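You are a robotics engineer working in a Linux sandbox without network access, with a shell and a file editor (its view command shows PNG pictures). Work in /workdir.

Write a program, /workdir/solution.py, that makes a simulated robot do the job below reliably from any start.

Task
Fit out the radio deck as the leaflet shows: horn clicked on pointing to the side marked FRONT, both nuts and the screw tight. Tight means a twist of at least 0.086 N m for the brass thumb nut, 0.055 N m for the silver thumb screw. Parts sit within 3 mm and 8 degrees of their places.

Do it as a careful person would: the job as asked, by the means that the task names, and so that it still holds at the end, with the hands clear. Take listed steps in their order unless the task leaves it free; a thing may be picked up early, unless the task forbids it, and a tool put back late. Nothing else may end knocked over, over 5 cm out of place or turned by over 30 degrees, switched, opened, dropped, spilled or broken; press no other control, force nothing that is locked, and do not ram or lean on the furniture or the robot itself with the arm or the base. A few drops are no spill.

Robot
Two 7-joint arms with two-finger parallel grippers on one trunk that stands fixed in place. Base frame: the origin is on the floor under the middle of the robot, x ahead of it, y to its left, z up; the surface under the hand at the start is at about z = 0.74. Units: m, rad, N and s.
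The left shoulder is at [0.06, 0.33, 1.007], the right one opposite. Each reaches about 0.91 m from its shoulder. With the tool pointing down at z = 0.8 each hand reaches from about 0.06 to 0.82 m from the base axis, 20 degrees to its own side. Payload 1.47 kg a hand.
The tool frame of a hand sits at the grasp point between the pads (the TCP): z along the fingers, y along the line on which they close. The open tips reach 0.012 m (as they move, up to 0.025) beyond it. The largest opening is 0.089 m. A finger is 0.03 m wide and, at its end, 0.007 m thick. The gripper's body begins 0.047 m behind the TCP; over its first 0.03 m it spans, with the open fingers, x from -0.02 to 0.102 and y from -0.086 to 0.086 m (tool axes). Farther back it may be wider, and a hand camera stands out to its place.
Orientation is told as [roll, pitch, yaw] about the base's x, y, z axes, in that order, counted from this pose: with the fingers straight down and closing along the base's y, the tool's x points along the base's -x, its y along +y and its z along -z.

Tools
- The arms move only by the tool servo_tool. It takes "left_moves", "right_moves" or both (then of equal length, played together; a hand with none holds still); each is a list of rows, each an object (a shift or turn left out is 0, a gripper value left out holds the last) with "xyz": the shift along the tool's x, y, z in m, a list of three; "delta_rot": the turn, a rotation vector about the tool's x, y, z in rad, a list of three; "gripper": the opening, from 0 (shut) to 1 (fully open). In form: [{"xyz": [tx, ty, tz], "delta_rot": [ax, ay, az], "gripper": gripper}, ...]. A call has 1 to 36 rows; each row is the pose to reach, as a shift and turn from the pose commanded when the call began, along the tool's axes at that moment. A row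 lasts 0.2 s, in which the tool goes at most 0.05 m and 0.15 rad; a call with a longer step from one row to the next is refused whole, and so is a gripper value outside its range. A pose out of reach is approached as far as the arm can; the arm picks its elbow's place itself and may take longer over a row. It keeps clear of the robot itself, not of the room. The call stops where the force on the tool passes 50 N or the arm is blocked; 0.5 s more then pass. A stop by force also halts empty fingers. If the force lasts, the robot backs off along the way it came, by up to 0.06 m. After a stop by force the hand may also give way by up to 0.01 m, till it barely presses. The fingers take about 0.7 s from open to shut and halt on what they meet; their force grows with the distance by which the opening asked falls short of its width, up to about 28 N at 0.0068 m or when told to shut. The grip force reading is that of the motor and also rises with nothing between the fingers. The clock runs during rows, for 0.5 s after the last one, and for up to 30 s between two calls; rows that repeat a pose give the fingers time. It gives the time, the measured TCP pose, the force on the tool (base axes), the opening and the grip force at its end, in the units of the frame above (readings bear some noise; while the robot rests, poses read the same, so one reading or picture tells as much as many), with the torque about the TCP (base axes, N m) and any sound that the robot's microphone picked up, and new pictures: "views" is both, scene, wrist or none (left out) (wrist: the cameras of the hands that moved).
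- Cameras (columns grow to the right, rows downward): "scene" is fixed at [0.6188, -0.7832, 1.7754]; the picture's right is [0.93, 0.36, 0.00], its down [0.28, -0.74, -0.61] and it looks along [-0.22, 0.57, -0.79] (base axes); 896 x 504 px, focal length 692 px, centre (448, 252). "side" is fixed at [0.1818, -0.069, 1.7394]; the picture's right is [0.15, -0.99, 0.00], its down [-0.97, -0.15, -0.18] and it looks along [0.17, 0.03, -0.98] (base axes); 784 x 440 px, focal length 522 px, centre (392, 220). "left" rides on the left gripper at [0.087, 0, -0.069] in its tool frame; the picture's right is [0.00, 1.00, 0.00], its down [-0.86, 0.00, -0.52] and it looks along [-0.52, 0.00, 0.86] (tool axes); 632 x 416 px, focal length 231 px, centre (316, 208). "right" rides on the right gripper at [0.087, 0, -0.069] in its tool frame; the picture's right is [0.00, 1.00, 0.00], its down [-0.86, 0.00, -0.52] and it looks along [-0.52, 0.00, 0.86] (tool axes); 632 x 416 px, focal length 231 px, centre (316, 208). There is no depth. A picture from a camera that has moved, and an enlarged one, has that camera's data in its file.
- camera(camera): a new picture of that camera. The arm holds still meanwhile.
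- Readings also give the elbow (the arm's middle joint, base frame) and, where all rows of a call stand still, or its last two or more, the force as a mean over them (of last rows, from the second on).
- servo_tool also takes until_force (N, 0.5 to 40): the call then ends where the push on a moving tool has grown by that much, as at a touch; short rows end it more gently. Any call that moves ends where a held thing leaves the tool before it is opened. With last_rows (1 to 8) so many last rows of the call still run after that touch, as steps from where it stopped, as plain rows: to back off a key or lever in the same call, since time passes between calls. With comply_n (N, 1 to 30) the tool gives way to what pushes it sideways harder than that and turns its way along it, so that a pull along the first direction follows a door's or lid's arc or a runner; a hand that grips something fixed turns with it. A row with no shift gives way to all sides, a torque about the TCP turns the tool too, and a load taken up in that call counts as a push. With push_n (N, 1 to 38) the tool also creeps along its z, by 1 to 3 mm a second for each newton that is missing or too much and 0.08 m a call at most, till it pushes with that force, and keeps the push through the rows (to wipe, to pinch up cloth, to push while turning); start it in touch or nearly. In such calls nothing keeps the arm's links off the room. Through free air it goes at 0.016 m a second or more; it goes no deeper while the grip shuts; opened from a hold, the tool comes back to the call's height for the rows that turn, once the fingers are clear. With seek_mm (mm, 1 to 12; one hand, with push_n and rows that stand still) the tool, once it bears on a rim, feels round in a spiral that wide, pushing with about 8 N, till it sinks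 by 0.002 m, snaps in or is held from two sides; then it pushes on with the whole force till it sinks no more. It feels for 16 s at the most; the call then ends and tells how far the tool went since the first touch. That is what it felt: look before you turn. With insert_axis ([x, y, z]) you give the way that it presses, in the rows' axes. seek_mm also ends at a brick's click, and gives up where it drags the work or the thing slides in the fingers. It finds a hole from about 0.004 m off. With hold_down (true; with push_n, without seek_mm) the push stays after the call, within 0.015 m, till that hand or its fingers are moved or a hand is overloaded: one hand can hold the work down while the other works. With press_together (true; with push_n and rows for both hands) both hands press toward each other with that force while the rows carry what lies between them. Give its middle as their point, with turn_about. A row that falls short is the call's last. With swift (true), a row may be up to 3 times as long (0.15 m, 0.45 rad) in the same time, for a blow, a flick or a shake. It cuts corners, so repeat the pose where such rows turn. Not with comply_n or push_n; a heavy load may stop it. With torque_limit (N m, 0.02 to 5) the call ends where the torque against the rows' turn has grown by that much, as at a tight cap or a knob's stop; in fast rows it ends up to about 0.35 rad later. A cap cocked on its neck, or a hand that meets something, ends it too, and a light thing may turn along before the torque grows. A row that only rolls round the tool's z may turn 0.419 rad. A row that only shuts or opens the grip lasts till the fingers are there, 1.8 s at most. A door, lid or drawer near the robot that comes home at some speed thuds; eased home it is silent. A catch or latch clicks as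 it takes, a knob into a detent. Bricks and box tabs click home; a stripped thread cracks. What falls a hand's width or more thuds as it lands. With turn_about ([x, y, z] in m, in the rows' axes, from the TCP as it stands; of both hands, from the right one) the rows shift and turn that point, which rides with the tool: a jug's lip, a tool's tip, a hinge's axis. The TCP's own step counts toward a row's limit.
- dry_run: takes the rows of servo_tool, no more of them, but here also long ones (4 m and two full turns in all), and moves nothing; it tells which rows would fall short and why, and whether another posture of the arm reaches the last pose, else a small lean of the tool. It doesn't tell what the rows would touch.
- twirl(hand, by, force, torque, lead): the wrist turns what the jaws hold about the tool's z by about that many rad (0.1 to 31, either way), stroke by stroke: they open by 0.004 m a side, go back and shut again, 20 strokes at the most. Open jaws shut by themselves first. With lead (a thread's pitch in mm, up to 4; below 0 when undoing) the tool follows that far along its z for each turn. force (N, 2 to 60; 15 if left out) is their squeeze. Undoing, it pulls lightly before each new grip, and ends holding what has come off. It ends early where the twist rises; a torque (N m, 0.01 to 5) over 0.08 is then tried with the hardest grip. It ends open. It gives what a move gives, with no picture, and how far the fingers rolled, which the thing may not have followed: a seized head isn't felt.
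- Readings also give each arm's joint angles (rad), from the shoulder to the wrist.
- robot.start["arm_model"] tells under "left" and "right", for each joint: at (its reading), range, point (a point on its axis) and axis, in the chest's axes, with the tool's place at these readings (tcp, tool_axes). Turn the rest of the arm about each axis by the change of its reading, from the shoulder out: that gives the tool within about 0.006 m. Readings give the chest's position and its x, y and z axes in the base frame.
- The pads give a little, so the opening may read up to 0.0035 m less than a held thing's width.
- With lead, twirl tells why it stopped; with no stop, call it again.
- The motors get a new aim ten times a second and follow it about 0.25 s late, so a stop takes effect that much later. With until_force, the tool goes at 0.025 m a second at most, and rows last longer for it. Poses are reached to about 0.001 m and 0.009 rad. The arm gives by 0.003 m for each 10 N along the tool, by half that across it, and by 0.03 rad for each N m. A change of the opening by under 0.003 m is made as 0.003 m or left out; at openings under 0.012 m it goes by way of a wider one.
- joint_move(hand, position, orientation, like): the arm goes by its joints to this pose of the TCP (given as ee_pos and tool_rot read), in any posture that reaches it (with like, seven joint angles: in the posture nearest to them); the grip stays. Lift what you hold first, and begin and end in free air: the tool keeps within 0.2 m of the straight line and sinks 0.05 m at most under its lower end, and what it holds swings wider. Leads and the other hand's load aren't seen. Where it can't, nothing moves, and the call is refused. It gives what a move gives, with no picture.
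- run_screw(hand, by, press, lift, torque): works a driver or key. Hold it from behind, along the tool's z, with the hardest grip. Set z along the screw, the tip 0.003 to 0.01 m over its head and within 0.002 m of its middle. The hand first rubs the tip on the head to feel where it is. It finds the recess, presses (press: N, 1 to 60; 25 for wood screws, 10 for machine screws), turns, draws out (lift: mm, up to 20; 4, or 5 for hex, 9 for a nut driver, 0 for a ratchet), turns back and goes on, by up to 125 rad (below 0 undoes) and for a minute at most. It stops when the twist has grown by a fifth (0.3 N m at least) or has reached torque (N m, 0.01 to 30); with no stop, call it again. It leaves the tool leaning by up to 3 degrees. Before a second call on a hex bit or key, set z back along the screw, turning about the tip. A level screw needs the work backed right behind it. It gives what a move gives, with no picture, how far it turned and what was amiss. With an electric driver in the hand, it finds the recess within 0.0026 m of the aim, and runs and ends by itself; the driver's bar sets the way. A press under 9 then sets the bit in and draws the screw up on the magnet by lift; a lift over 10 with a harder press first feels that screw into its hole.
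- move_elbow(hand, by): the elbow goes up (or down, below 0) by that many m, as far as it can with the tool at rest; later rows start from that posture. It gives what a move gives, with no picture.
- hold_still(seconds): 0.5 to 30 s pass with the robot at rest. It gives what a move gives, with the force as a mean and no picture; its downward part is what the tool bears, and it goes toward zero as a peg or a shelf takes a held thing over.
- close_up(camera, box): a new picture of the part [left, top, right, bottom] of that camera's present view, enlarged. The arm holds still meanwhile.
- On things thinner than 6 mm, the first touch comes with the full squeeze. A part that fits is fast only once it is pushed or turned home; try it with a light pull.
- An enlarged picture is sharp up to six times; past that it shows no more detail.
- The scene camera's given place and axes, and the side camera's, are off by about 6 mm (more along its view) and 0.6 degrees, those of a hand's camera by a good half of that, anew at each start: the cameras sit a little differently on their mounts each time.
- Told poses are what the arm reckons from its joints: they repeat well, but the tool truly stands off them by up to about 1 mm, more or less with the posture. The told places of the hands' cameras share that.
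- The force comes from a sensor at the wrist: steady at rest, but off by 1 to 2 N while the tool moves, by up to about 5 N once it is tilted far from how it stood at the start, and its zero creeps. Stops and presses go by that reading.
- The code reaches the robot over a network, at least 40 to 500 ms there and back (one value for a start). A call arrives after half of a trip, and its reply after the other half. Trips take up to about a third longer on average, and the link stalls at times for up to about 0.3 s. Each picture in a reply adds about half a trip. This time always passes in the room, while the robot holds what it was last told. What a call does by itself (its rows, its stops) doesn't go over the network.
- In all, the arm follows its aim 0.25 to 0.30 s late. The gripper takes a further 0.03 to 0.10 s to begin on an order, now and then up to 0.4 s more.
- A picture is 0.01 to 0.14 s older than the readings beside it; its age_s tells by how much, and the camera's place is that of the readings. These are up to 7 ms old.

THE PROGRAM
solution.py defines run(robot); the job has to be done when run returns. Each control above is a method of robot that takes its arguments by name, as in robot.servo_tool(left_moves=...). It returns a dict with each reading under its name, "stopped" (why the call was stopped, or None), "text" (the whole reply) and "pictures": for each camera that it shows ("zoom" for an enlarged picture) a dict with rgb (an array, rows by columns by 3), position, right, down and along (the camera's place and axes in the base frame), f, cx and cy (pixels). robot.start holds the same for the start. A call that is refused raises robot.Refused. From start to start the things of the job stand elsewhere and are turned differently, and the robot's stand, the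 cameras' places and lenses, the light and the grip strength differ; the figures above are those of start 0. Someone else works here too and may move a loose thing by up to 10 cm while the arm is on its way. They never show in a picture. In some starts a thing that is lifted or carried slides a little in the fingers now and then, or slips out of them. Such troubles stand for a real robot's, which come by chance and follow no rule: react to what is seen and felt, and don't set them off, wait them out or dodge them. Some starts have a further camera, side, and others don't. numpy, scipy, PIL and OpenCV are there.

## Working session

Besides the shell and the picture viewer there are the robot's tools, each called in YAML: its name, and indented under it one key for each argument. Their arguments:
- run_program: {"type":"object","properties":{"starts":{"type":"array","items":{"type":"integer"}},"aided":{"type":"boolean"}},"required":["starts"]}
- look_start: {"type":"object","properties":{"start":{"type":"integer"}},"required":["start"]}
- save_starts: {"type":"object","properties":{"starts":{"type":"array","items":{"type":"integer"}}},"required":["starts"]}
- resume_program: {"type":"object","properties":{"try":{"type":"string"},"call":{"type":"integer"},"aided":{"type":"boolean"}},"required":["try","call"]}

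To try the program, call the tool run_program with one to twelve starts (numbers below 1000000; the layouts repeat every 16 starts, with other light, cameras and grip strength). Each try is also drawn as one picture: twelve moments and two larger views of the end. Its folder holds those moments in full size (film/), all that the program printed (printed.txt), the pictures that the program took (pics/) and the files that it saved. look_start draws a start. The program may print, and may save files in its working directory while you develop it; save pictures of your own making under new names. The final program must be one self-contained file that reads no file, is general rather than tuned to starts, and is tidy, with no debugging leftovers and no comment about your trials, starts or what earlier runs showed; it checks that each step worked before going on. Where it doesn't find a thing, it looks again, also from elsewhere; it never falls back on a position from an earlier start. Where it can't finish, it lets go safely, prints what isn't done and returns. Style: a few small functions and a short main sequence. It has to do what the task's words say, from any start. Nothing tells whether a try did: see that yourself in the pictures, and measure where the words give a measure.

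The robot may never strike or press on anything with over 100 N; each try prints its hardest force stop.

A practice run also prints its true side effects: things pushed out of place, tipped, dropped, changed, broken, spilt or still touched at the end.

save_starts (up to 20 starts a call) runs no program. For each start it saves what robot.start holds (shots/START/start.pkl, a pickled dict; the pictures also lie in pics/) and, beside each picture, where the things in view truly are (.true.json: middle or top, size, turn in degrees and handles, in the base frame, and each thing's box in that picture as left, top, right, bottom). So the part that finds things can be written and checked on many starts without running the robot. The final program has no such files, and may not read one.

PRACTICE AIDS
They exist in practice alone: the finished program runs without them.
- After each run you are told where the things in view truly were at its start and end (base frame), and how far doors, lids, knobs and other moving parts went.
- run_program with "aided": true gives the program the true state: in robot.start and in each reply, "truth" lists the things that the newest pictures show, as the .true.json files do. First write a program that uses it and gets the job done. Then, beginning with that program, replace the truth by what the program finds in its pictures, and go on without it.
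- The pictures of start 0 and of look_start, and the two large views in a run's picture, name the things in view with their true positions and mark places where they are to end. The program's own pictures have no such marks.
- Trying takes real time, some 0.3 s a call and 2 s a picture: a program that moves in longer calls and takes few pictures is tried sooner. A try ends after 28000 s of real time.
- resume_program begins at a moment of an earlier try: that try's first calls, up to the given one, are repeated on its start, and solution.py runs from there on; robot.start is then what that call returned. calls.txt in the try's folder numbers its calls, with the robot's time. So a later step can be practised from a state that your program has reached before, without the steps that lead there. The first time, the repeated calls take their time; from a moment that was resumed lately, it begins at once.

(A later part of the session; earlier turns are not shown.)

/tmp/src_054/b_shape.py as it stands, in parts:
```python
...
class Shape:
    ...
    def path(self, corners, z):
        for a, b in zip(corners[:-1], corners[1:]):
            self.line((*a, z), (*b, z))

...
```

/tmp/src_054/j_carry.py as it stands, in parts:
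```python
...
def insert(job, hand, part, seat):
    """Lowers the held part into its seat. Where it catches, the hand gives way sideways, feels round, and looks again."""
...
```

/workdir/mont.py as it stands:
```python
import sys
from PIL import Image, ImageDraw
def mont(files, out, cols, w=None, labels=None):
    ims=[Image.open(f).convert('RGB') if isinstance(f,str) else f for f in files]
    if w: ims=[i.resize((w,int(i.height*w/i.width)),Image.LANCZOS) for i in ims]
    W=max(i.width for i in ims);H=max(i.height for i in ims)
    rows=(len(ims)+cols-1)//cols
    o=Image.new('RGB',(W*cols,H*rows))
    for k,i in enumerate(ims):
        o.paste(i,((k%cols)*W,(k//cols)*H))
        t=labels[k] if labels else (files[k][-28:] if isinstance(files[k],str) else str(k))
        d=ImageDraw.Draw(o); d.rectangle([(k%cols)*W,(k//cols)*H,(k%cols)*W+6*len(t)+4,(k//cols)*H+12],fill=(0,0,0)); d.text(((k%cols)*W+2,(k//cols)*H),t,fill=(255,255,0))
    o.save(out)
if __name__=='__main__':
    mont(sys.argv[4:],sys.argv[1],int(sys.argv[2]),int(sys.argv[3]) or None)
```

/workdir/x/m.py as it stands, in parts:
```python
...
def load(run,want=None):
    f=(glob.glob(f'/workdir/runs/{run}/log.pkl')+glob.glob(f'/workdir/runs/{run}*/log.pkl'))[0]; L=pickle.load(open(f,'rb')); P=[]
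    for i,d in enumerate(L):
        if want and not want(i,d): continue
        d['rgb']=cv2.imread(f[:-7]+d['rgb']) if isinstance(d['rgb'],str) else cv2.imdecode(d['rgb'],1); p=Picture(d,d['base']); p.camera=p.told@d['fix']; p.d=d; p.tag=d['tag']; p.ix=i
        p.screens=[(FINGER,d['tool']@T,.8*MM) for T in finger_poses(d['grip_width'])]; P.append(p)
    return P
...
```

run_program:
  starts: [82,83,85,86,88,89,90,91,92,93,94,95]

```text
start 82: the program ran to its end; ended at 1197 s after 655 calls; force stops 0; side effects: none; picture: runs/054_start82/film.png
truly, at the start (base frame, m): new steering servo middle [0.708, 0.004, 0.772], turned 113.0 degrees; blue servo clamp middle [0.655, 0.166, 0.76], turned -90.0 degrees; yellow hard pack middle [0.476, -0.071, 0.759], turned 23.0 degrees; brass thumb nut middle [0.565, 0.22, 0.754], turned -90.0 degrees; brass thumb nut middle [0.565, 0.165, 0.754], turned -90.0 degrees; red servo horn middle [0.661, 0.085, 0.754], turned -90.0 degrees; silver thumb screw middle [0.581, -0.234, 0.756], turned -23.0 degrees; radio deck middle [0.61, -0.05, 0.778], turned -90.0 degrees; green parts board middle [0.61, -0.05, 0.749], turned -90.0 degrees; beige tent roll middle [0.512, 0.37, 0.761], turned -90.0 degrees; yellow tool chest middle [0.605, 0.365, 0.764], turned -90.0 degrees; green jerry can middle [0.525, 0.448, 0.774], turned -90.0 degrees; red fire extinguisher middle [0.61, 0.435, 0.774], turned -90.0 degrees; white cool box lid middle [0.685, 0.38, 0.757], turned -90.0 degrees
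truly, at the end (base frame, m): new steering servo middle [0.609, -0.001, 0.788], turned -90.0 degrees; blue servo clamp middle [0.609, -0.001, 0.797], turned -90.0 degrees; yellow hard pack middle [0.61, -0.092, 0.78], turned -89.0 degrees; brass thumb nut middle [0.609, -0.037, 0.804], turned -123.0 degrees; brass thumb nut middle [0.609, 0.033, 0.804], turned 177.0 degrees; red servo horn middle [0.598, 0.009, 0.81], turned -90.0 degrees; silver thumb screw middle [0.609, 0.009, 0.817], turned 77.0 degrees; red jerry can middle [0.525, 0.5, 0.774], turned -90.0 degrees; green jerry can middle [0.525, 0.448, 0.774], turned -90.0 degrees; beige tent roll middle [0.512, 0.37, 0.761], turned -90.0 degrees; white gas bottle middle [0.61, 0.498, 0.772], turned -90.0 degrees; red fire extinguisher middle [0.61, 0.435, 0.774], turned -90.0 degrees; yellow tool chest middle [0.605, 0.365, 0.764], turned -90.0 degrees; roof rack middle [0.6, 0.671, 0.785], turned -90.0 degrees; beige parts board middle [0.6, 0.67, 0.749], turned -90.0 degrees; blue cool box middle [0.685, 0.48, 0.765], turned -90.0 degrees

start 83: the program ran to its end; ended at 1280 s after 719 calls; force stops 0; side effects: none; picture: runs/054_start83/film.png
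truly, at the start (base frame, m): new steering servo middle [0.506, -0.039, 0.772], turned -99.0 degrees; blue servo clamp middle [0.455, 0.166, 0.76], turned -90.0 degrees; yellow hard pack middle [0.271, -0.171, 0.759], turned -179.0 degrees; brass thumb nut middle [0.367, 0.195, 0.754], turned 96.0 degrees; brass thumb nut middle [0.365, 0.165, 0.754], turned -90.0 degrees; red servo horn middle [0.461, 0.085, 0.754], turned -90.0 degrees; silver thumb screw middle [0.352, -0.172, 0.756], turned 151.0 degrees; radio deck middle [0.41, -0.05, 0.778], turned -90.0 degrees; green parts board middle [0.41, -0.05, 0.749], turned -90.0 degrees; radio deck leaflet middle [0.635, -0.049, 0.873], turned -89.0 degrees; yellow tool chest middle [0.405, 0.365, 0.764], turned -90.0 degrees; white cool box lid middle [0.485, 0.38, 0.757], turned -90.0 degrees; beige tent roll middle [0.312, 0.37, 0.761], turned -90.0 degrees; red fire extinguisher middle [0.41, 0.435, 0.774], turned -90.0 degrees; green jerry can middle [0.325, 0.448, 0.774], turned -90.0 degrees
truly, at the end (base frame, m): new steering servo middle [0.408, -0.001, 0.788], turned -89.0 degrees; blue servo clamp middle [0.408, -0.002, 0.797], turned -89.0 degrees; yellow hard pack middle [0.409, -0.092, 0.78], turned -89.0 degrees; brass thumb nut middle [0.408, -0.036, 0.804], turned 70.0 degrees; brass thumb nut middle [0.407, 0.034, 0.804], turned -143.0 degrees; red servo horn middle [0.397, 0.009, 0.81], turned -89.0 degrees; silver thumb screw middle [0.408, 0.009, 0.817], turned -76.0 degrees; red jerry can middle [0.325, 0.5, 0.774], turned -90.0 degrees; green jerry can middle [0.325, 0.448, 0.774], turned -90.0 degrees; white gas bottle middle [0.41, 0.498, 0.772], turned -90.0 degrees; red fire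 extinguisher middle [0.41, 0.435, 0.774], turned -90.0 degrees; beige tent roll middle [0.312, 0.37, 0.761], turned -90.0 degrees; yellow tool chest middle [0.405, 0.365, 0.764], turned -90.0 degrees; blue cool box middle [0.485, 0.48, 0.765], turned -90.0 degrees; roof rack middle [0.4, 0.671, 0.785], turned -90.0 degrees; white cool box lid middle [0.485, 0.38, 0.757], turned -90.0 degrees

start 85: the program ran to its end; ended at 1237 s after 675 calls; force stops 0; side effects: none; picture: runs/054_start85/film.png
truly, at the start (base frame, m): new steering servo middle [0.509, 0.248, 0.772], turned 154.0 degrees; blue servo clamp middle [0.505, 0.166, 0.76], turned -90.0 degrees; yellow hard pack middle [0.369, -0.274, 0.762], turned -52.0 degrees; brass thumb nut middle [0.299, 0.243, 0.744], turned 130.0 degrees; brass thumb nut middle [0.415, 0.165, 0.754], turned -90.0 degrees; red servo horn middle [0.498, 0.089, 0.755], turned 133.0 degrees; silver thumb screw middle [0.41, -0.19, 0.761], turned -90.0 degrees; radio deck middle [0.46, -0.05, 0.778], turned -90.0 degrees; green parts board middle [0.46, -0.05, 0.749], turned -90.0 degrees; yellow tool chest middle [0.455, 0.365, 0.764], turned -90.0 degrees; beige tent roll middle [0.362, 0.37, 0.761], turned -90.0 degrees; radio deck leaflet middle [0.69, -0.033, 0.873], turned -91.0 degrees; white cool box lid middle [0.535, 0.38, 0.757], turned -90.0 degrees; red fire extinguisher middle [0.46, 0.435, 0.774], turned -90.0 degrees; green jerry can middle [0.375, 0.448, 0.774], turned -90.0 degrees; white gas bottle middle [0.46, 0.498, 0.772], turned -90.0 degrees
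truly, at the end (base frame, m): new steering servo middle [0.46, -0.001, 0.788], turned -90.0 degrees; blue servo clamp middle [0.46, -0.001, 0.797], turned -90.0 degrees; yellow hard pack middle [0.46, -0.092, 0.78], turned -89.0 degrees; brass thumb nut middle [0.459, 0.033, 0.804], turned 179.0 degrees; brass thumb nut middle [0.46, -0.037, 0.804], turned -131.0 degrees; red servo horn middle [0.449, 0.008, 0.81], turned -88.0 degrees; silver thumb screw middle [0.46, 0.009, 0.817], turned -73.0 degrees; red jerry can middle [0.375, 0.5, 0.774], turned -90.0 degrees; green jerry can middle [0.375, 0.448, 0.774], turned -90.0 degrees; white gas bottle middle [0.46, 0.498, 0.772], turned -90.0 degrees; red fire extinguisher middle [0.46, 0.435, 0.774], turned -90.0 degrees; beige tent roll middle [0.362, 0.37, 0.761], turned -90.0 degrees; yellow tool chest middle [0.455, 0.365, 0.764], turned -90.0 degrees; roof rack middle [0.45, 0.671, 0.785], turned -90.0 degrees; blue cool box middle [0.535, 0.48, 0.765], turned -90.0 degrees; beige parts board middle [0.45, 0.67, 0.749], turned -90.0 degrees

start 86: the program ran to its end; ended at 1252 s after 718 calls; force stops 0; side effects: none; picture: runs/054_start86/film.png
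truly, at the start (base frame, m): new steering servo middle [0.306, -0.201, 0.772], turned -167.0 degrees; blue servo clamp middle [0.455, 0.166, 0.76], turned -90.0 degrees; yellow hard pack middle [0.266, -0.045, 0.758], turned -112.0 degrees; brass thumb nut middle [0.258, 0.239, 0.744], turned 131.0 degrees; brass thumb nut middle [0.365, 0.165, 0.754], turned -90.0 degrees; red servo horn middle [0.442, 0.084, 0.754], turned 66.0 degrees; silver thumb screw middle [0.349, -0.259, 0.756], turned -91.0 degrees; radio deck middle [0.41, -0.05, 0.778], turned -90.0 degrees; green parts board middle [0.41, -0.05, 0.749], turned -90.0 degrees; radio deck leaflet middle [0.645, -0.14, 0.873], turned -92.0 degrees; yellow tool chest middle [0.405, 0.365, 0.764], turned -90.0 degrees; white cool box lid middle [0.485, 0.38, 0.757], turned -90.0 degrees; beige tent roll middle [0.312, 0.37, 0.761], turned -90.0 degrees; red fire extinguisher middle [0.41, 0.435, 0.774], turned -90.0 degrees; green jerry can middle [0.325, 0.448, 0.774], turned -90.0 degrees
truly, at the end (base frame, m): new steering servo middle [0.409, -0.001, 0.788], turned -89.0 degrees; blue servo clamp middle [0.41, -0.002, 0.797], turned -90.0 degrees; yellow hard pack middle [0.409, -0.092, 0.78], turned -89.0 degrees; brass thumb nut middle [0.409, 0.034, 0.804], turned 172.0 degrees; brass thumb nut middle [0.409, -0.036, 0.804], turned -118.0 degrees; red servo horn middle [0.398, 0.008, 0.81], turned -87.0 degrees; silver thumb screw middle [0.409, 0.009, 0.817], turned 78.0 degrees; red jerry can middle [0.325, 0.5, 0.774], turned -90.0 degrees; green jerry can middle [0.325, 0.448, 0.774], turned -90.0 degrees; white gas bottle middle [0.41, 0.498, 0.772], turned -90.0 degrees; red fire extinguisher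 middle [0.41, 0.435, 0.774], turned -90.0 degrees; beige tent roll middle [0.312, 0.37, 0.761], turned -90.0 degrees; yellow tool chest middle [0.405, 0.365, 0.764], turned -90.0 degrees; blue cool box middle [0.485, 0.48, 0.765], turned -90.0 degrees; roof rack middle [0.4, 0.671, 0.785], turned -90.0 degrees; white cool box lid middle [0.485, 0.38, 0.757], turned -90.0 degrees

start 88: the program ran to its end; ended at 1209 s after 678 calls; force stops 0; side effects: none; picture: runs/054_start88/film.png
truly, at the start (base frame, m): new steering servo middle [0.318, 0.041, 0.772], turned 149.0 degrees; blue servo clamp middle [0.455, 0.166, 0.76], turned -90.0 degrees; yellow hard pack middle [0.27, -0.204, 0.758], turned -122.0 degrees; brass thumb nut middle [0.371, 0.247, 0.754], turned -56.0 degrees; brass thumb nut middle [0.365, 0.165, 0.754], turned -90.0 degrees; red servo horn middle [0.461, 0.085, 0.754], turned -90.0 degrees; silver thumb screw middle [0.349, -0.097, 0.756], turned -66.0 degrees; radio deck leaflet middle [0.647, -0.043, 0.873], turned -89.0 degrees; radio deck middle [0.41, -0.05, 0.778], turned -90.0 degrees; green parts board middle [0.41, -0.05, 0.749], turned -90.0 degrees; yellow tool chest middle [0.405, 0.365, 0.764], turned -90.0 degrees; beige tent roll middle [0.312, 0.37, 0.761], turned -90.0 degrees; white cool box lid middle [0.485, 0.38, 0.757], turned -90.0 degrees; red fire extinguisher middle [0.41, 0.435, 0.774], turned -90.0 degrees; green jerry can middle [0.325, 0.448, 0.774], turned -90.0 degrees
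truly, at the end (base frame, m): new steering servo middle [0.409, -0.001, 0.788], turned -90.0 degrees; blue servo clamp middle [0.41, -0.002, 0.797], turned -90.0 degrees; yellow hard pack middle [0.411, -0.092, 0.78], turned -89.0 degrees; brass thumb nut middle [0.409, 0.034, 0.804], turned -68.0 degrees; brass thumb nut middle [0.41, -0.036, 0.804], turned -120.0 degrees; red servo horn middle [0.398, 0.009, 0.81], turned -88.0 degrees; silver thumb screw middle [0.409, 0.009, 0.817], turned -103.0 degrees; red jerry can middle [0.325, 0.5, 0.774], turned -90.0 degrees; green jerry can middle [0.325, 0.448, 0.774], turned -90.0 degrees; white gas bottle middle [0.41, 0.498, 0.772], turned -90.0 degrees; red fire extinguisher middle [0.41, 0.435, 0.774], turned -90.0 degrees; beige tent roll middle [0.312, 0.37, 0.761], turned -90.0 degrees; yellow tool chest middle [0.405, 0.365, 0.764], turned -90.0 degrees; blue cool box middle [0.485, 0.48, 0.765], turned -90.0 degrees; roof rack middle [0.4, 0.671, 0.785], turned -90.0 degrees; white cool box lid middle [0.485, 0.38, 0.757], turned -90.0 degrees
pack: it slipped in the fingers

start 89: the program ran to its end; ended at 1154 s after 698 calls; force stops 0; side effects: none; picture: runs/054_start89/film.png
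truly, at the start (base frame, m): new steering servo middle [0.604, 0.06, 0.772], turned 170.0 degrees; blue servo clamp middle [0.755, 0.266, 0.76], turned -90.0 degrees; yellow hard pack middle [0.74, -0.201, 0.762], turned 136.0 degrees; brass thumb nut middle [0.665, 0.32, 0.754], turned -90.0 degrees; brass thumb nut middle [0.646, 0.244, 0.754], turned 170.0 degrees; red servo horn middle [0.761, 0.185, 0.754], turned -90.0 degrees; silver thumb screw middle [0.66, -0.09, 0.761], turned -90.0 degrees; radio deck middle [0.71, 0.05, 0.778], turned -90.0 degrees; green parts board middle [0.71, 0.05, 0.749], turned -90.0 degrees; beige tent roll middle [0.612, 0.47, 0.761], turned -90.0 degrees
truly, at the end (base frame, m): new steering servo middle [0.709, 0.099, 0.788], turned -90.0 degrees; blue servo clamp middle [0.71, 0.1, 0.797], turned -90.0 degrees; yellow hard pack middle [0.71, 0.008, 0.78], turned -90.0 degrees; brass thumb nut middle [0.709, 0.134, 0.804], turned 171.0 degrees; brass thumb nut middle [0.71, 0.064, 0.804], turned 157.0 degrees; red servo horn middle [0.698, 0.109, 0.81], turned -90.0 degrees; silver thumb screw middle [0.709, 0.109, 0.817], turned -89.0 degrees; beige tent roll middle [0.612, 0.47, 0.761], turned -90.0 degrees; green jerry can middle [0.625, 0.548, 0.774], turned -90.0 degrees; red jerry can middle [0.625, 0.6, 0.774], turned -90.0 degrees

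start 90: the program ran to its end; ended at 1335 s after 704 calls; force stops 0; side effects: none; picture: runs/054_start90/film.png
truly, at the start (base frame, m): new steering servo middle [0.355, 0.208, 0.762], turned -77.0 degrees; blue servo clamp middle [0.555, 0.166, 0.76], turned -90.0 degrees; yellow hard pack middle [0.575, -0.353, 0.762], turned 158.0 degrees; brass thumb nut middle [0.476, 0.203, 0.754], turned -147.0 degrees; brass thumb nut middle [0.463, 0.123, 0.754], turned 114.0 degrees; red servo horn middle [0.541, 0.089, 0.754], turned -18.0 degrees; silver thumb screw middle [0.477, -0.175, 0.756], turned -17.0 degrees; radio deck middle [0.51, -0.05, 0.778], turned -90.0 degrees; green parts board middle [0.51, -0.05, 0.749], turned -90.0 degrees; beige tent roll middle [0.412, 0.37, 0.761], turned -90.0 degrees; yellow tool chest middle [0.505, 0.365, 0.764], turned -90.0 degrees; radio deck leaflet middle [0.745, -0.1, 0.873], turned -90.0 degrees; white cool box lid middle [0.585, 0.38, 0.757], turned -90.0 degrees; red fire extinguisher middle [0.51, 0.435, 0.774], turned -90.0 degrees; green jerry can middle [0.425, 0.448, 0.774], turned -90.0 degrees
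truly, at the end (base frame, m): new steering servo middle [0.51, -0.001, 0.788], turned -90.0 degrees; blue servo clamp middle [0.51, -0.001, 0.797], turned -90.0 degrees; yellow hard pack middle [0.509, -0.092, 0.78], turned -90.0 degrees; brass thumb nut middle [0.51, -0.036, 0.804], turned 164.0 degrees; brass thumb nut middle [0.509, 0.034, 0.804], turned 25.0 degrees; red servo horn middle [0.499, 0.009, 0.81], turned -91.0 degrees; silver thumb screw middle [0.51, 0.009, 0.817], turned -100.0 degrees; red jerry can middle [0.425, 0.5, 0.774], turned -90.0 degrees; green jerry can middle [0.425, 0.448, 0.774], turned -90.0 degrees; beige tent roll middle [0.412, 0.37, 0.761], turned -90.0 degrees; white gas bottle middle [0.51, 0.498, 0.772], turned -90.0 degrees; red fire extinguisher middle [0.51, 0.435, 0.774], turned -90.0 degrees; yellow tool chest middle [0.505, 0.365, 0.764], turned -90.0 degrees; roof rack middle [0.5, 0.671, 0.785], turned -90.0 degrees; blue cool box middle [0.585, 0.48, 0.765], turned -90.0 degrees; beige parts board middle [0.5, 0.67, 0.749], turned -90.0 degrees

start 91: the program ran to its end; ended at 1191 s after 695 calls; force stops 0; side effects: none; picture: runs/054_start91/film.png
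truly, at the start (base frame, m): new steering servo middle [0.336, -0.257, 0.768], turned -155.0 degrees; blue servo clamp middle [0.505, 0.116, 0.76], turned -90.0 degrees; yellow hard pack middle [0.425, -0.39, 0.762], turned -6.0 degrees; brass thumb nut middle [0.413, 0.179, 0.754], turned 14.0 degrees; brass thumb nut middle [0.433, 0.118, 0.754], turned -18.0 degrees; red servo horn middle [0.508, 0.052, 0.754], turned -81.0 degrees; silver thumb screw middle [0.42, -0.265, 0.756], turned -126.0 degrees; radio deck middle [0.46, -0.1, 0.778], turned -90.0 degrees; green parts board middle [0.46, -0.1, 0.749], turned -90.0 degrees; radio deck leaflet middle [0.686, -0.094, 0.873], turned -90.0 degrees; yellow tool chest middle [0.455, 0.315, 0.764], turned -90.0 degrees; beige tent roll middle [0.362, 0.32, 0.761], turned -90.0 degrees; white cool box lid middle [0.535, 0.33, 0.757], turned -90.0 degrees; red fire extinguisher middle [0.46, 0.385, 0.774], turned -90.0 degrees
truly, at the end (base frame, m): new steering servo middle [0.459, -0.051, 0.788], turned -90.0 degrees; blue servo clamp middle [0.459, -0.051, 0.797], turned -90.0 degrees; yellow hard pack middle [0.459, -0.142, 0.78], turned -89.0 degrees; brass thumb nut middle [0.459, -0.086, 0.804], turned -33.0 degrees; brass thumb nut middle [0.459, -0.016, 0.804], turned -14.0 degrees; red servo horn middle [0.448, -0.041, 0.81], turned -88.0 degrees; silver thumb screw middle [0.459, -0.041, 0.817], turned -79.0 degrees; red jerry can middle [0.375, 0.45, 0.774], turned -90.0 degrees; green jerry can middle [0.375, 0.398, 0.774], turned -90.0 degrees; white gas bottle middle [0.46, 0.448, 0.772], turned -90.0 degrees; red fire extinguisher middle [0.46, 0.385, 0.774], turned -90.0 degrees; roof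 rack middle [0.45, 0.621, 0.785], turned -90.0 degrees; beige tent roll middle [0.362, 0.32, 0.761], turned -90.0 degrees; beige parts board middle [0.45, 0.62, 0.749], turned -90.0 degrees; blue cool box middle [0.535, 0.43, 0.765], turned -90.0 degrees; yellow tool chest middle [0.455, 0.315, 0.764], turned -90.0 degrees

start 92: the program ran to its end; ended at 1362 s after 710 calls; force stops 0; side effects: none; picture: runs/054_start92/film.png
truly, at the start (base frame, m): new steering servo middle [0.48, 0.237, 0.772], turned -178.0 degrees; blue servo clamp middle [0.455, 0.166, 0.76], turned -90.0 degrees; yellow hard pack middle [0.321, -0.288, 0.762], turned 171.0 degrees; brass thumb nut middle [0.267, 0.241, 0.744], turned -77.0 degrees; brass thumb nut middle [0.365, 0.165, 0.754], turned -90.0 degrees; red servo horn middle [0.429, 0.082, 0.754], turned 162.0 degrees; silver thumb screw middle [0.386, -0.224, 0.756], turned 46.0 degrees; radio deck middle [0.41, -0.05, 0.778], turned -90.0 degrees; green parts board middle [0.41, -0.05, 0.749], turned -90.0 degrees; radio deck leaflet middle [0.641, -0.1, 0.873], turned -89.0 degrees; yellow tool chest middle [0.405, 0.365, 0.764], turned -90.0 degrees; beige tent roll middle [0.312, 0.37, 0.761], turned -90.0 degrees; white cool box lid middle [0.485, 0.38, 0.757], turned -90.0 degrees
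truly, at the end (base frame, m): new steering servo middle [0.41, -0.001, 0.788], turned -90.0 degrees; blue servo clamp middle [0.41, -0.001, 0.797], turned -90.0 degrees; yellow hard pack middle [0.41, -0.092, 0.78], turned -90.0 degrees; brass thumb nut middle [0.409, 0.034, 0.804], turned -30.0 degrees; brass thumb nut middle [0.41, -0.036, 0.804], turned -119.0 degrees; red servo horn middle [0.399, 0.009, 0.81], turned -91.0 degrees; silver thumb screw middle [0.41, 0.009, 0.817], turned -66.0 degrees; red jerry can middle [0.325, 0.5, 0.774], turned -90.0 degrees; green jerry can middle [0.325, 0.448, 0.774], turned -90.0 degrees; white gas bottle middle [0.41, 0.498, 0.772], turned -90.0 degrees; red fire extinguisher middle [0.41, 0.435, 0.774], turned -90.0 degrees; beige tent roll middle [0.312, 0.37, 0.761], turned -90.0 degrees; yellow tool chest middle [0.405, 0.365, 0.764], turned -90.0 degrees; blue cool box middle [0.485, 0.48, 0.765], turned -90.0 degrees; roof rack middle [0.4, 0.671, 0.785], turned -90.0 degrees; white cool box lid middle [0.485, 0.38, 0.757], turned -90.0 degrees

start 93: the program ran to its end; ended at 2699 s after 1269 calls; force stops 0; side effects: none; picture: runs/054_start93/film.png
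truly, at the start (base frame, m): new steering servo middle [0.302, 0.078, 0.762], turned 98.0 degrees; blue servo clamp middle [0.505, 0.116, 0.76], turned -90.0 degrees; yellow hard pack middle [0.432, -0.347, 0.762], turned -88.0 degrees; brass thumb nut middle [0.402, 0.17, 0.754], turned 1.0 degrees; brass thumb nut middle [0.407, 0.056, 0.754], turned -166.0 degrees; red servo horn middle [0.511, 0.035, 0.754], turned -90.0 degrees; silver thumb screw middle [0.389, -0.176, 0.756], turned 140.0 degrees; radio deck middle [0.46, -0.1, 0.778], turned -90.0 degrees; green parts board middle [0.46, -0.1, 0.749], turned -90.0 degrees; radio deck leaflet middle [0.686, -0.121, 0.873], turned -89.0 degrees; beige tent roll middle [0.362, 0.32, 0.761], turned -90.0 degrees; yellow tool chest middle [0.455, 0.315, 0.764], turned -90.0 degrees
truly, at the end (base frame, m): new steering servo middle [0.46, -0.051, 0.788], turned -90.0 degrees; blue servo clamp middle [0.46, -0.051, 0.797], turned -90.0 degrees; yellow hard pack middle [0.432, -0.347, 0.762], turned -88.0 degrees; brass thumb nut middle [0.46, -0.086, 0.804], turned -46.0 degrees; brass thumb nut middle [0.459, -0.016, 0.804], turned -163.0 degrees; red servo horn middle [0.449, -0.041, 0.81], turned -90.0 degrees; silver thumb screw middle [0.578, -0.041, 0.746], turned 164.0 degrees; red jerry can middle [0.375, 0.45, 0.774], turned -90.0 degrees; green jerry can middle [0.375, 0.398, 0.774], turned -90.0 degrees; white gas bottle middle [0.46, 0.448, 0.772], turned -90.0 degrees; red fire extinguisher middle [0.46, 0.385, 0.774], turned -90.0 degrees; roof rack middle [0.45, 0.621, 0.785], turned -90.0 degrees; beige tent roll middle [0.362, 0.32, 0.761], turned -90.0 degrees; beige parts board middle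 [0.45, 0.62, 0.749], turned -90.0 degrees; blue cool box middle [0.535, 0.43, 0.765], turned -90.0 degrees; yellow tool chest middle [0.455, 0.315, 0.764], turned -90.0 degrees
screw: it does not sit in its seat
screw: it is nowhere to be seen
screw: it is nowhere to be seen
screw: it is nowhere to be seen
screw: it is nowhere to be seen
screw: it is nowhere to be seen
screw: it is nowhere to be seen
screw: it is nowhere to be seen
screw: it is nowhere to be seen
screw: it is nowhere to be seen
Stopped: the screw could not be fitted. Not done: screw, pack.

start 94: the program ran to its end; ended at 1275 s after 703 calls; force stops 0; side effects: none; picture: runs/054_start94/film.png
truly, at the start (base frame, m): new steering servo middle [0.249, 0.182, 0.762], turned -173.0 degrees; blue servo clamp middle [0.455, 0.166, 0.76], turned -90.0 degrees; yellow hard pack middle [0.296, -0.106, 0.762], turned 83.0 degrees; brass thumb nut middle [0.377, 0.227, 0.754], turned -63.0 degrees; brass thumb nut middle [0.376, 0.1, 0.754], turned 164.0 degrees; red servo horn middle [0.445, 0.084, 0.754], turned 154.0 degrees; silver thumb screw middle [0.36, -0.211, 0.756], turned 121.0 degrees; yellow tool chest middle [0.405, 0.365, 0.764], turned -90.0 degrees; radio deck middle [0.41, -0.05, 0.778], turned -90.0 degrees; white cool box lid middle [0.485, 0.38, 0.757], turned -90.0 degrees; green parts board middle [0.41, -0.05, 0.749], turned -90.0 degrees; beige tent roll middle [0.312, 0.37, 0.761], turned -90.0 degrees; red fire extinguisher middle [0.41, 0.435, 0.774], turned -90.0 degrees; radio deck leaflet middle [0.643, -0.096, 0.873], turned -88.0 degrees; green jerry can middle [0.325, 0.448, 0.774], turned -90.0 degrees; blue cool box middle [0.485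, 0.48, 0.765], turned -90.0 degrees
truly, at the end (base frame, m): new steering servo middle [0.41, -0.001, 0.788], turned -90.0 degrees; blue servo clamp middle [0.41, -0.001, 0.797], turned -90.0 degrees; yellow hard pack middle [0.409, -0.09, 0.78], turned -90.0 degrees; brass thumb nut middle [0.409, -0.036, 0.804], turned -93.0 degrees; brass thumb nut middle [0.409, 0.034, 0.804], turned 152.0 degrees; red servo horn middle [0.399, 0.009, 0.81], turned -88.0 degrees; silver thumb screw middle [0.41, 0.009, 0.817], turned -10.0 degrees; red jerry can middle [0.325, 0.5, 0.774], turned -90.0 degrees; green jerry can middle [0.325, 0.448, 0.774], turned -90.0 degrees; white gas bottle middle [0.41, 0.498, 0.772], turned -90.0 degrees; red fire extinguisher middle [0.41, 0.435, 0.774], turned -90.0 degrees; beige tent roll middle [0.312, 0.37, 0.761], turned -90.0 degrees; yellow tool chest middle [0.405, 0.365, 0.764], turned -90.0 degrees; blue cool box middle [0.485, 0.48, 0.765], turned -90.0 degrees; roof rack middle [0.4, 0.671, 0.785], turned -90.0 degrees; white cool box lid middle [0.485, 0.38, 0.757], turned -90.0 degrees

start 95: the program ran to its end; ended at 1341 s after 675 calls; force stops 0; side effects: none; picture: runs/054_start95/film.png
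truly, at the start (base frame, m): new steering servo middle [0.349, -0.184, 0.762], turned -126.0 degrees; blue servo clamp middle [0.555, 0.166, 0.76], turned -90.0 degrees; yellow hard pack middle [0.563, -0.276, 0.762], turned -69.0 degrees; brass thumb nut middle [0.459, 0.235, 0.754], turned -100.0 degrees; brass thumb nut middle [0.465, 0.165, 0.754], turned -90.0 degrees; red servo horn middle [0.53, 0.088, 0.754], turned -124.0 degrees; silver thumb screw middle [0.447, -0.13, 0.756], turned -10.0 degrees; radio deck middle [0.51, -0.05, 0.778], turned -90.0 degrees; green parts board middle [0.51, -0.05, 0.749], turned -90.0 degrees; radio deck leaflet middle [0.737, -0.064, 0.873], turned -90.0 degrees; yellow tool chest middle [0.505, 0.365, 0.764], turned -90.0 degrees; beige tent roll middle [0.412, 0.37, 0.761], turned -90.0 degrees; white cool box lid middle [0.585, 0.38, 0.757], turned -90.0 degrees; red fire extinguisher middle [0.51, 0.435, 0.774], turned -90.0 degrees
truly, at the end (base frame, m): new steering servo middle [0.509, -0.001, 0.788], turned -89.0 degrees; blue servo clamp middle [0.51, -0.001, 0.797], turned -90.0 degrees; yellow hard pack middle [0.509, -0.091, 0.78], turned -90.0 degrees; brass thumb nut middle [0.509, 0.033, 0.804], turned -141.0 degrees; brass thumb nut middle [0.509, -0.037, 0.804], turned -139.0 degrees; red servo horn middle [0.498, 0.009, 0.81], turned -92.0 degrees; silver thumb screw middle [0.509, 0.009, 0.817], turned -82.0 degrees; red jerry can middle [0.425, 0.5, 0.774], turned -90.0 degrees; green jerry can middle [0.425, 0.448, 0.774], turned -90.0 degrees; beige tent roll middle [0.412, 0.37, 0.761], turned -90.0 degrees; white gas bottle middle [0.51, 0.498, 0.772], turned -90.0 degrees; red fire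 extinguisher middle [0.51, 0.435, 0.774], turned -90.0 degrees; yellow tool chest middle [0.505, 0.365, 0.764], turned -90.0 degrees; roof rack middle [0.5, 0.671, 0.785], turned -90.0 degrees; blue cool box middle [0.585, 0.48, 0.765], turned -90.0 degrees; beige parts board middle [0.5, 0.67, 0.749], turned -90.0 degrees
```

```bash
cd /workdir; grep -n "twirl" runs/054_start93/calls.txt; sed -n 560,660p runs/054_start93/calls.txt | awk '{printf "%s:%s:%s ",$1,$2,substr($4,1,5)}'; ls runs/054_start93/pics/*.png | awk -F/ '{print $NF}' | sort -n | awk -F_ '$1>590 && $1<800{printf "%s ",$0}'
```

```text
238:238 449.4 s twirl
444:444 776.6 s twirl
560:919.7:close 561:921.3:servo 562:922.6:servo 563:922.7:close 564:923.1:close 565:924.8:servo 566:930.3:servo 567:932.9:servo 568:933.8:servo 569:933.9:close 570:934.3:close 571:935.9:servo 572:939.1:servo 573:940.0:servo 574:940.1:close 575:940.5:close 576:941.9:servo 577:943.0:servo 578:944.4:servo 579:946.7:servo 580:947.5:servo 581:947.8:close 582:950.7:servo 583:953.1:servo 584:954.0:servo 585:954.5:close 586:960.5:servo 587:966.0:servo 588:967.1:move_ 589:968.4:servo 590:969.5:move_ 591:970.4:servo 592:971.4:servo 593:976.7:servo 594:978.0:move_ 595:978.9:servo 596:979.0:close 597:979.6:close 598:986.0:close 599:993.3:close 600:998.8:close 601:1001.5:servo 602:1006.9:servo 603:1008.1:move_ 604:1009.0:servo 605:1010.0:servo 606:1014.7:servo 607:1015.6:servo 608:1015.7:close 609:1016.3:close 610:1018.2:close 611:1020.0:close 612:1021.8:close 613:1029.9:servo 614:1034.2:servo 615:1035.0:servo 616:1036.1:servo 617:1041.6:servo 618:1043.0:servo 619:1043.9:servo 620:1044.0:close 621:1044.7:close 622:1046.8:close 623:1052.9:close 624:1059.5:close 625:1066.0:servo 626:1070.8:servo 627:1072.3:move_ 628:1073.2:servo 629:1073.3:close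 630:1073.9:close 631:1080.5:close 632:1086.6:close 633:1093.3:servo 634:1098.7:servo 635:1100.1:move_ 636:1101.5:servo 637:1102.6:move_ 638:1103.4:servo 639:1104.5:servo 640:1107.8:servo 641:1108.8:move_ 642:1109.7:servo 643:1109.8:close 644:1110.3:close 645:1112.0:close 646:1113.8:close 647:1115.7:close 648:1121.6:servo 649:1124.7:servo 650:1125.8:move_ 651:1126.7:servo 652:1126.8:close 653:1127.5:close 654:1129.7:close 655:1131.8:close 656:1133.9:close 657:1140.6:servo 658:1141.7:servo 659:1143.1:servo 660:1147.6:servo 591_zoom.png 592_zoom.png 599_zoom.png 600_zoom.png 602_zoom.png 603_zoom.png 605_zoom.png 606_zoom.png 608_zoom.png 609_zoom.png 614_zoom.png 617_zoom.png 618_zoom.png 623_zoom.png 624_zoom.png 629_zoom.png 630_zoom.png 636_zoom.png 640_zoom.png 651_zoom.png 652_zoom.png 653_zoom.png 654_zoom.png 656_zoom.png 664_zoom.png 665_zoom.png 666_zoom.png 667_zoom.png 668_zoom.png 676_zoom.png 677_zoom.png 678_zoom.png 680_zoom.png 681_zoom.png 686_zoom.png 687_zoom.png 688_zoom.png 689_zoom.png 701_zoom.png 702_zoom.png 703_zoom.png 704_zoom.png 705_zoom.png 710_zoom.png 711_zoom.png 712_zoom.png 713_zoom.png 714_zoom.png 720_zoom.png 721_zoom.png 731_zoom.png 732_zoom.png 733_zoom.png 734_zoom.png 735_zoom.png 743_zoom.png 744_zoom.png 745_zoom.png 746_zoom.png 747_zoom.png 757_zoom.png 758_zoom.png 759_zoom.png 760_zoom.png 761_zoom.png 766_zoom.png 767_zoom.png 768_zoom.png 769_zoom.png 780_zoom.png 781_zoom.png 782_zoom.png 783_zoom.png 784_zoom.png 789_zoom.png 790_zoom.png 791_zoom.png 792_zoom.png 793_zoom.png 799_zoom.png 
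```

```bash
cd /workdir && sed -n 505,560p runs/054_start93/calls.txt | awk '{printf "%s:%s:%s ",$1,$2,substr($4,1,5)}'; python - <<'E'
import glob,os,sys,json
sys.path.insert(0,'/workdir')
from mont import mont
from PIL import Image
def g(lo,hi): return sorted([f for f in glob.glob('/workdir/runs/054_start93/pics/*.png') if lo<=int(os.path.basename(f).split('_')[0])<=hi],key=lambda f:int(os.path.basename(f).split('_')[0]))
fs=g(575,640); mont([Image.open(f).convert('RGB') for f in fs],'/workdir/v/a.png',5,390,labels=[os.path.basename(f) for f in fs])
print(len(fs))
fs=[f for f in g(650,800) if json.load(open(f[:-4]+'.json'))['f']<700][:9]; mont([Image.open(f).convert('RGB') for f in fs],'/workdir/v/b.png',3,632,labels=[os.path.basename(f) for f in fs])
E
```

```text
505:849.0:close 506:849.3:close 507:851.8:close 508:852.2:close 509:856.4:servo 510:858.8:servo 511:859.7:servo 512:859.8:close 513:861.5:servo 514:863.1:servo 515:864.5:servo 516:867.2:servo 517:868.2:servo 518:870.9:servo 519:871.9:servo 520:872.8:servo 521:874.4:servo 522:874.6:close 523:875.0:close 524:877.5:servo 525:880.8:servo 526:881.6:servo 527:882.2:close 528:884.3:servo 529:886.4:servo 530:887.8:servo 531:889.5:servo 532:889.6:close 533:891.1:servo 534:897.2:servo 535:899.3:servo 536:900.2:servo 537:900.3:close 538:900.5:close 539:901.6:servo 540:902.5:servo 541:903.8:servo 542:906.5:servo 543:907.5:servo 544:908.4:servo 545:908.5:close 546:908.8:close 547:910.0:servo 548:910.1:close 549:910.4:close 550:911.5:servo 551:911.6:close 552:911.9:close 553:913.0:servo 554:913.1:close 555:913.3:close 556:914.4:servo 557:915.9:servo 558:918.5:servo 559:919.6:servo 560:919.7:close 23
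```

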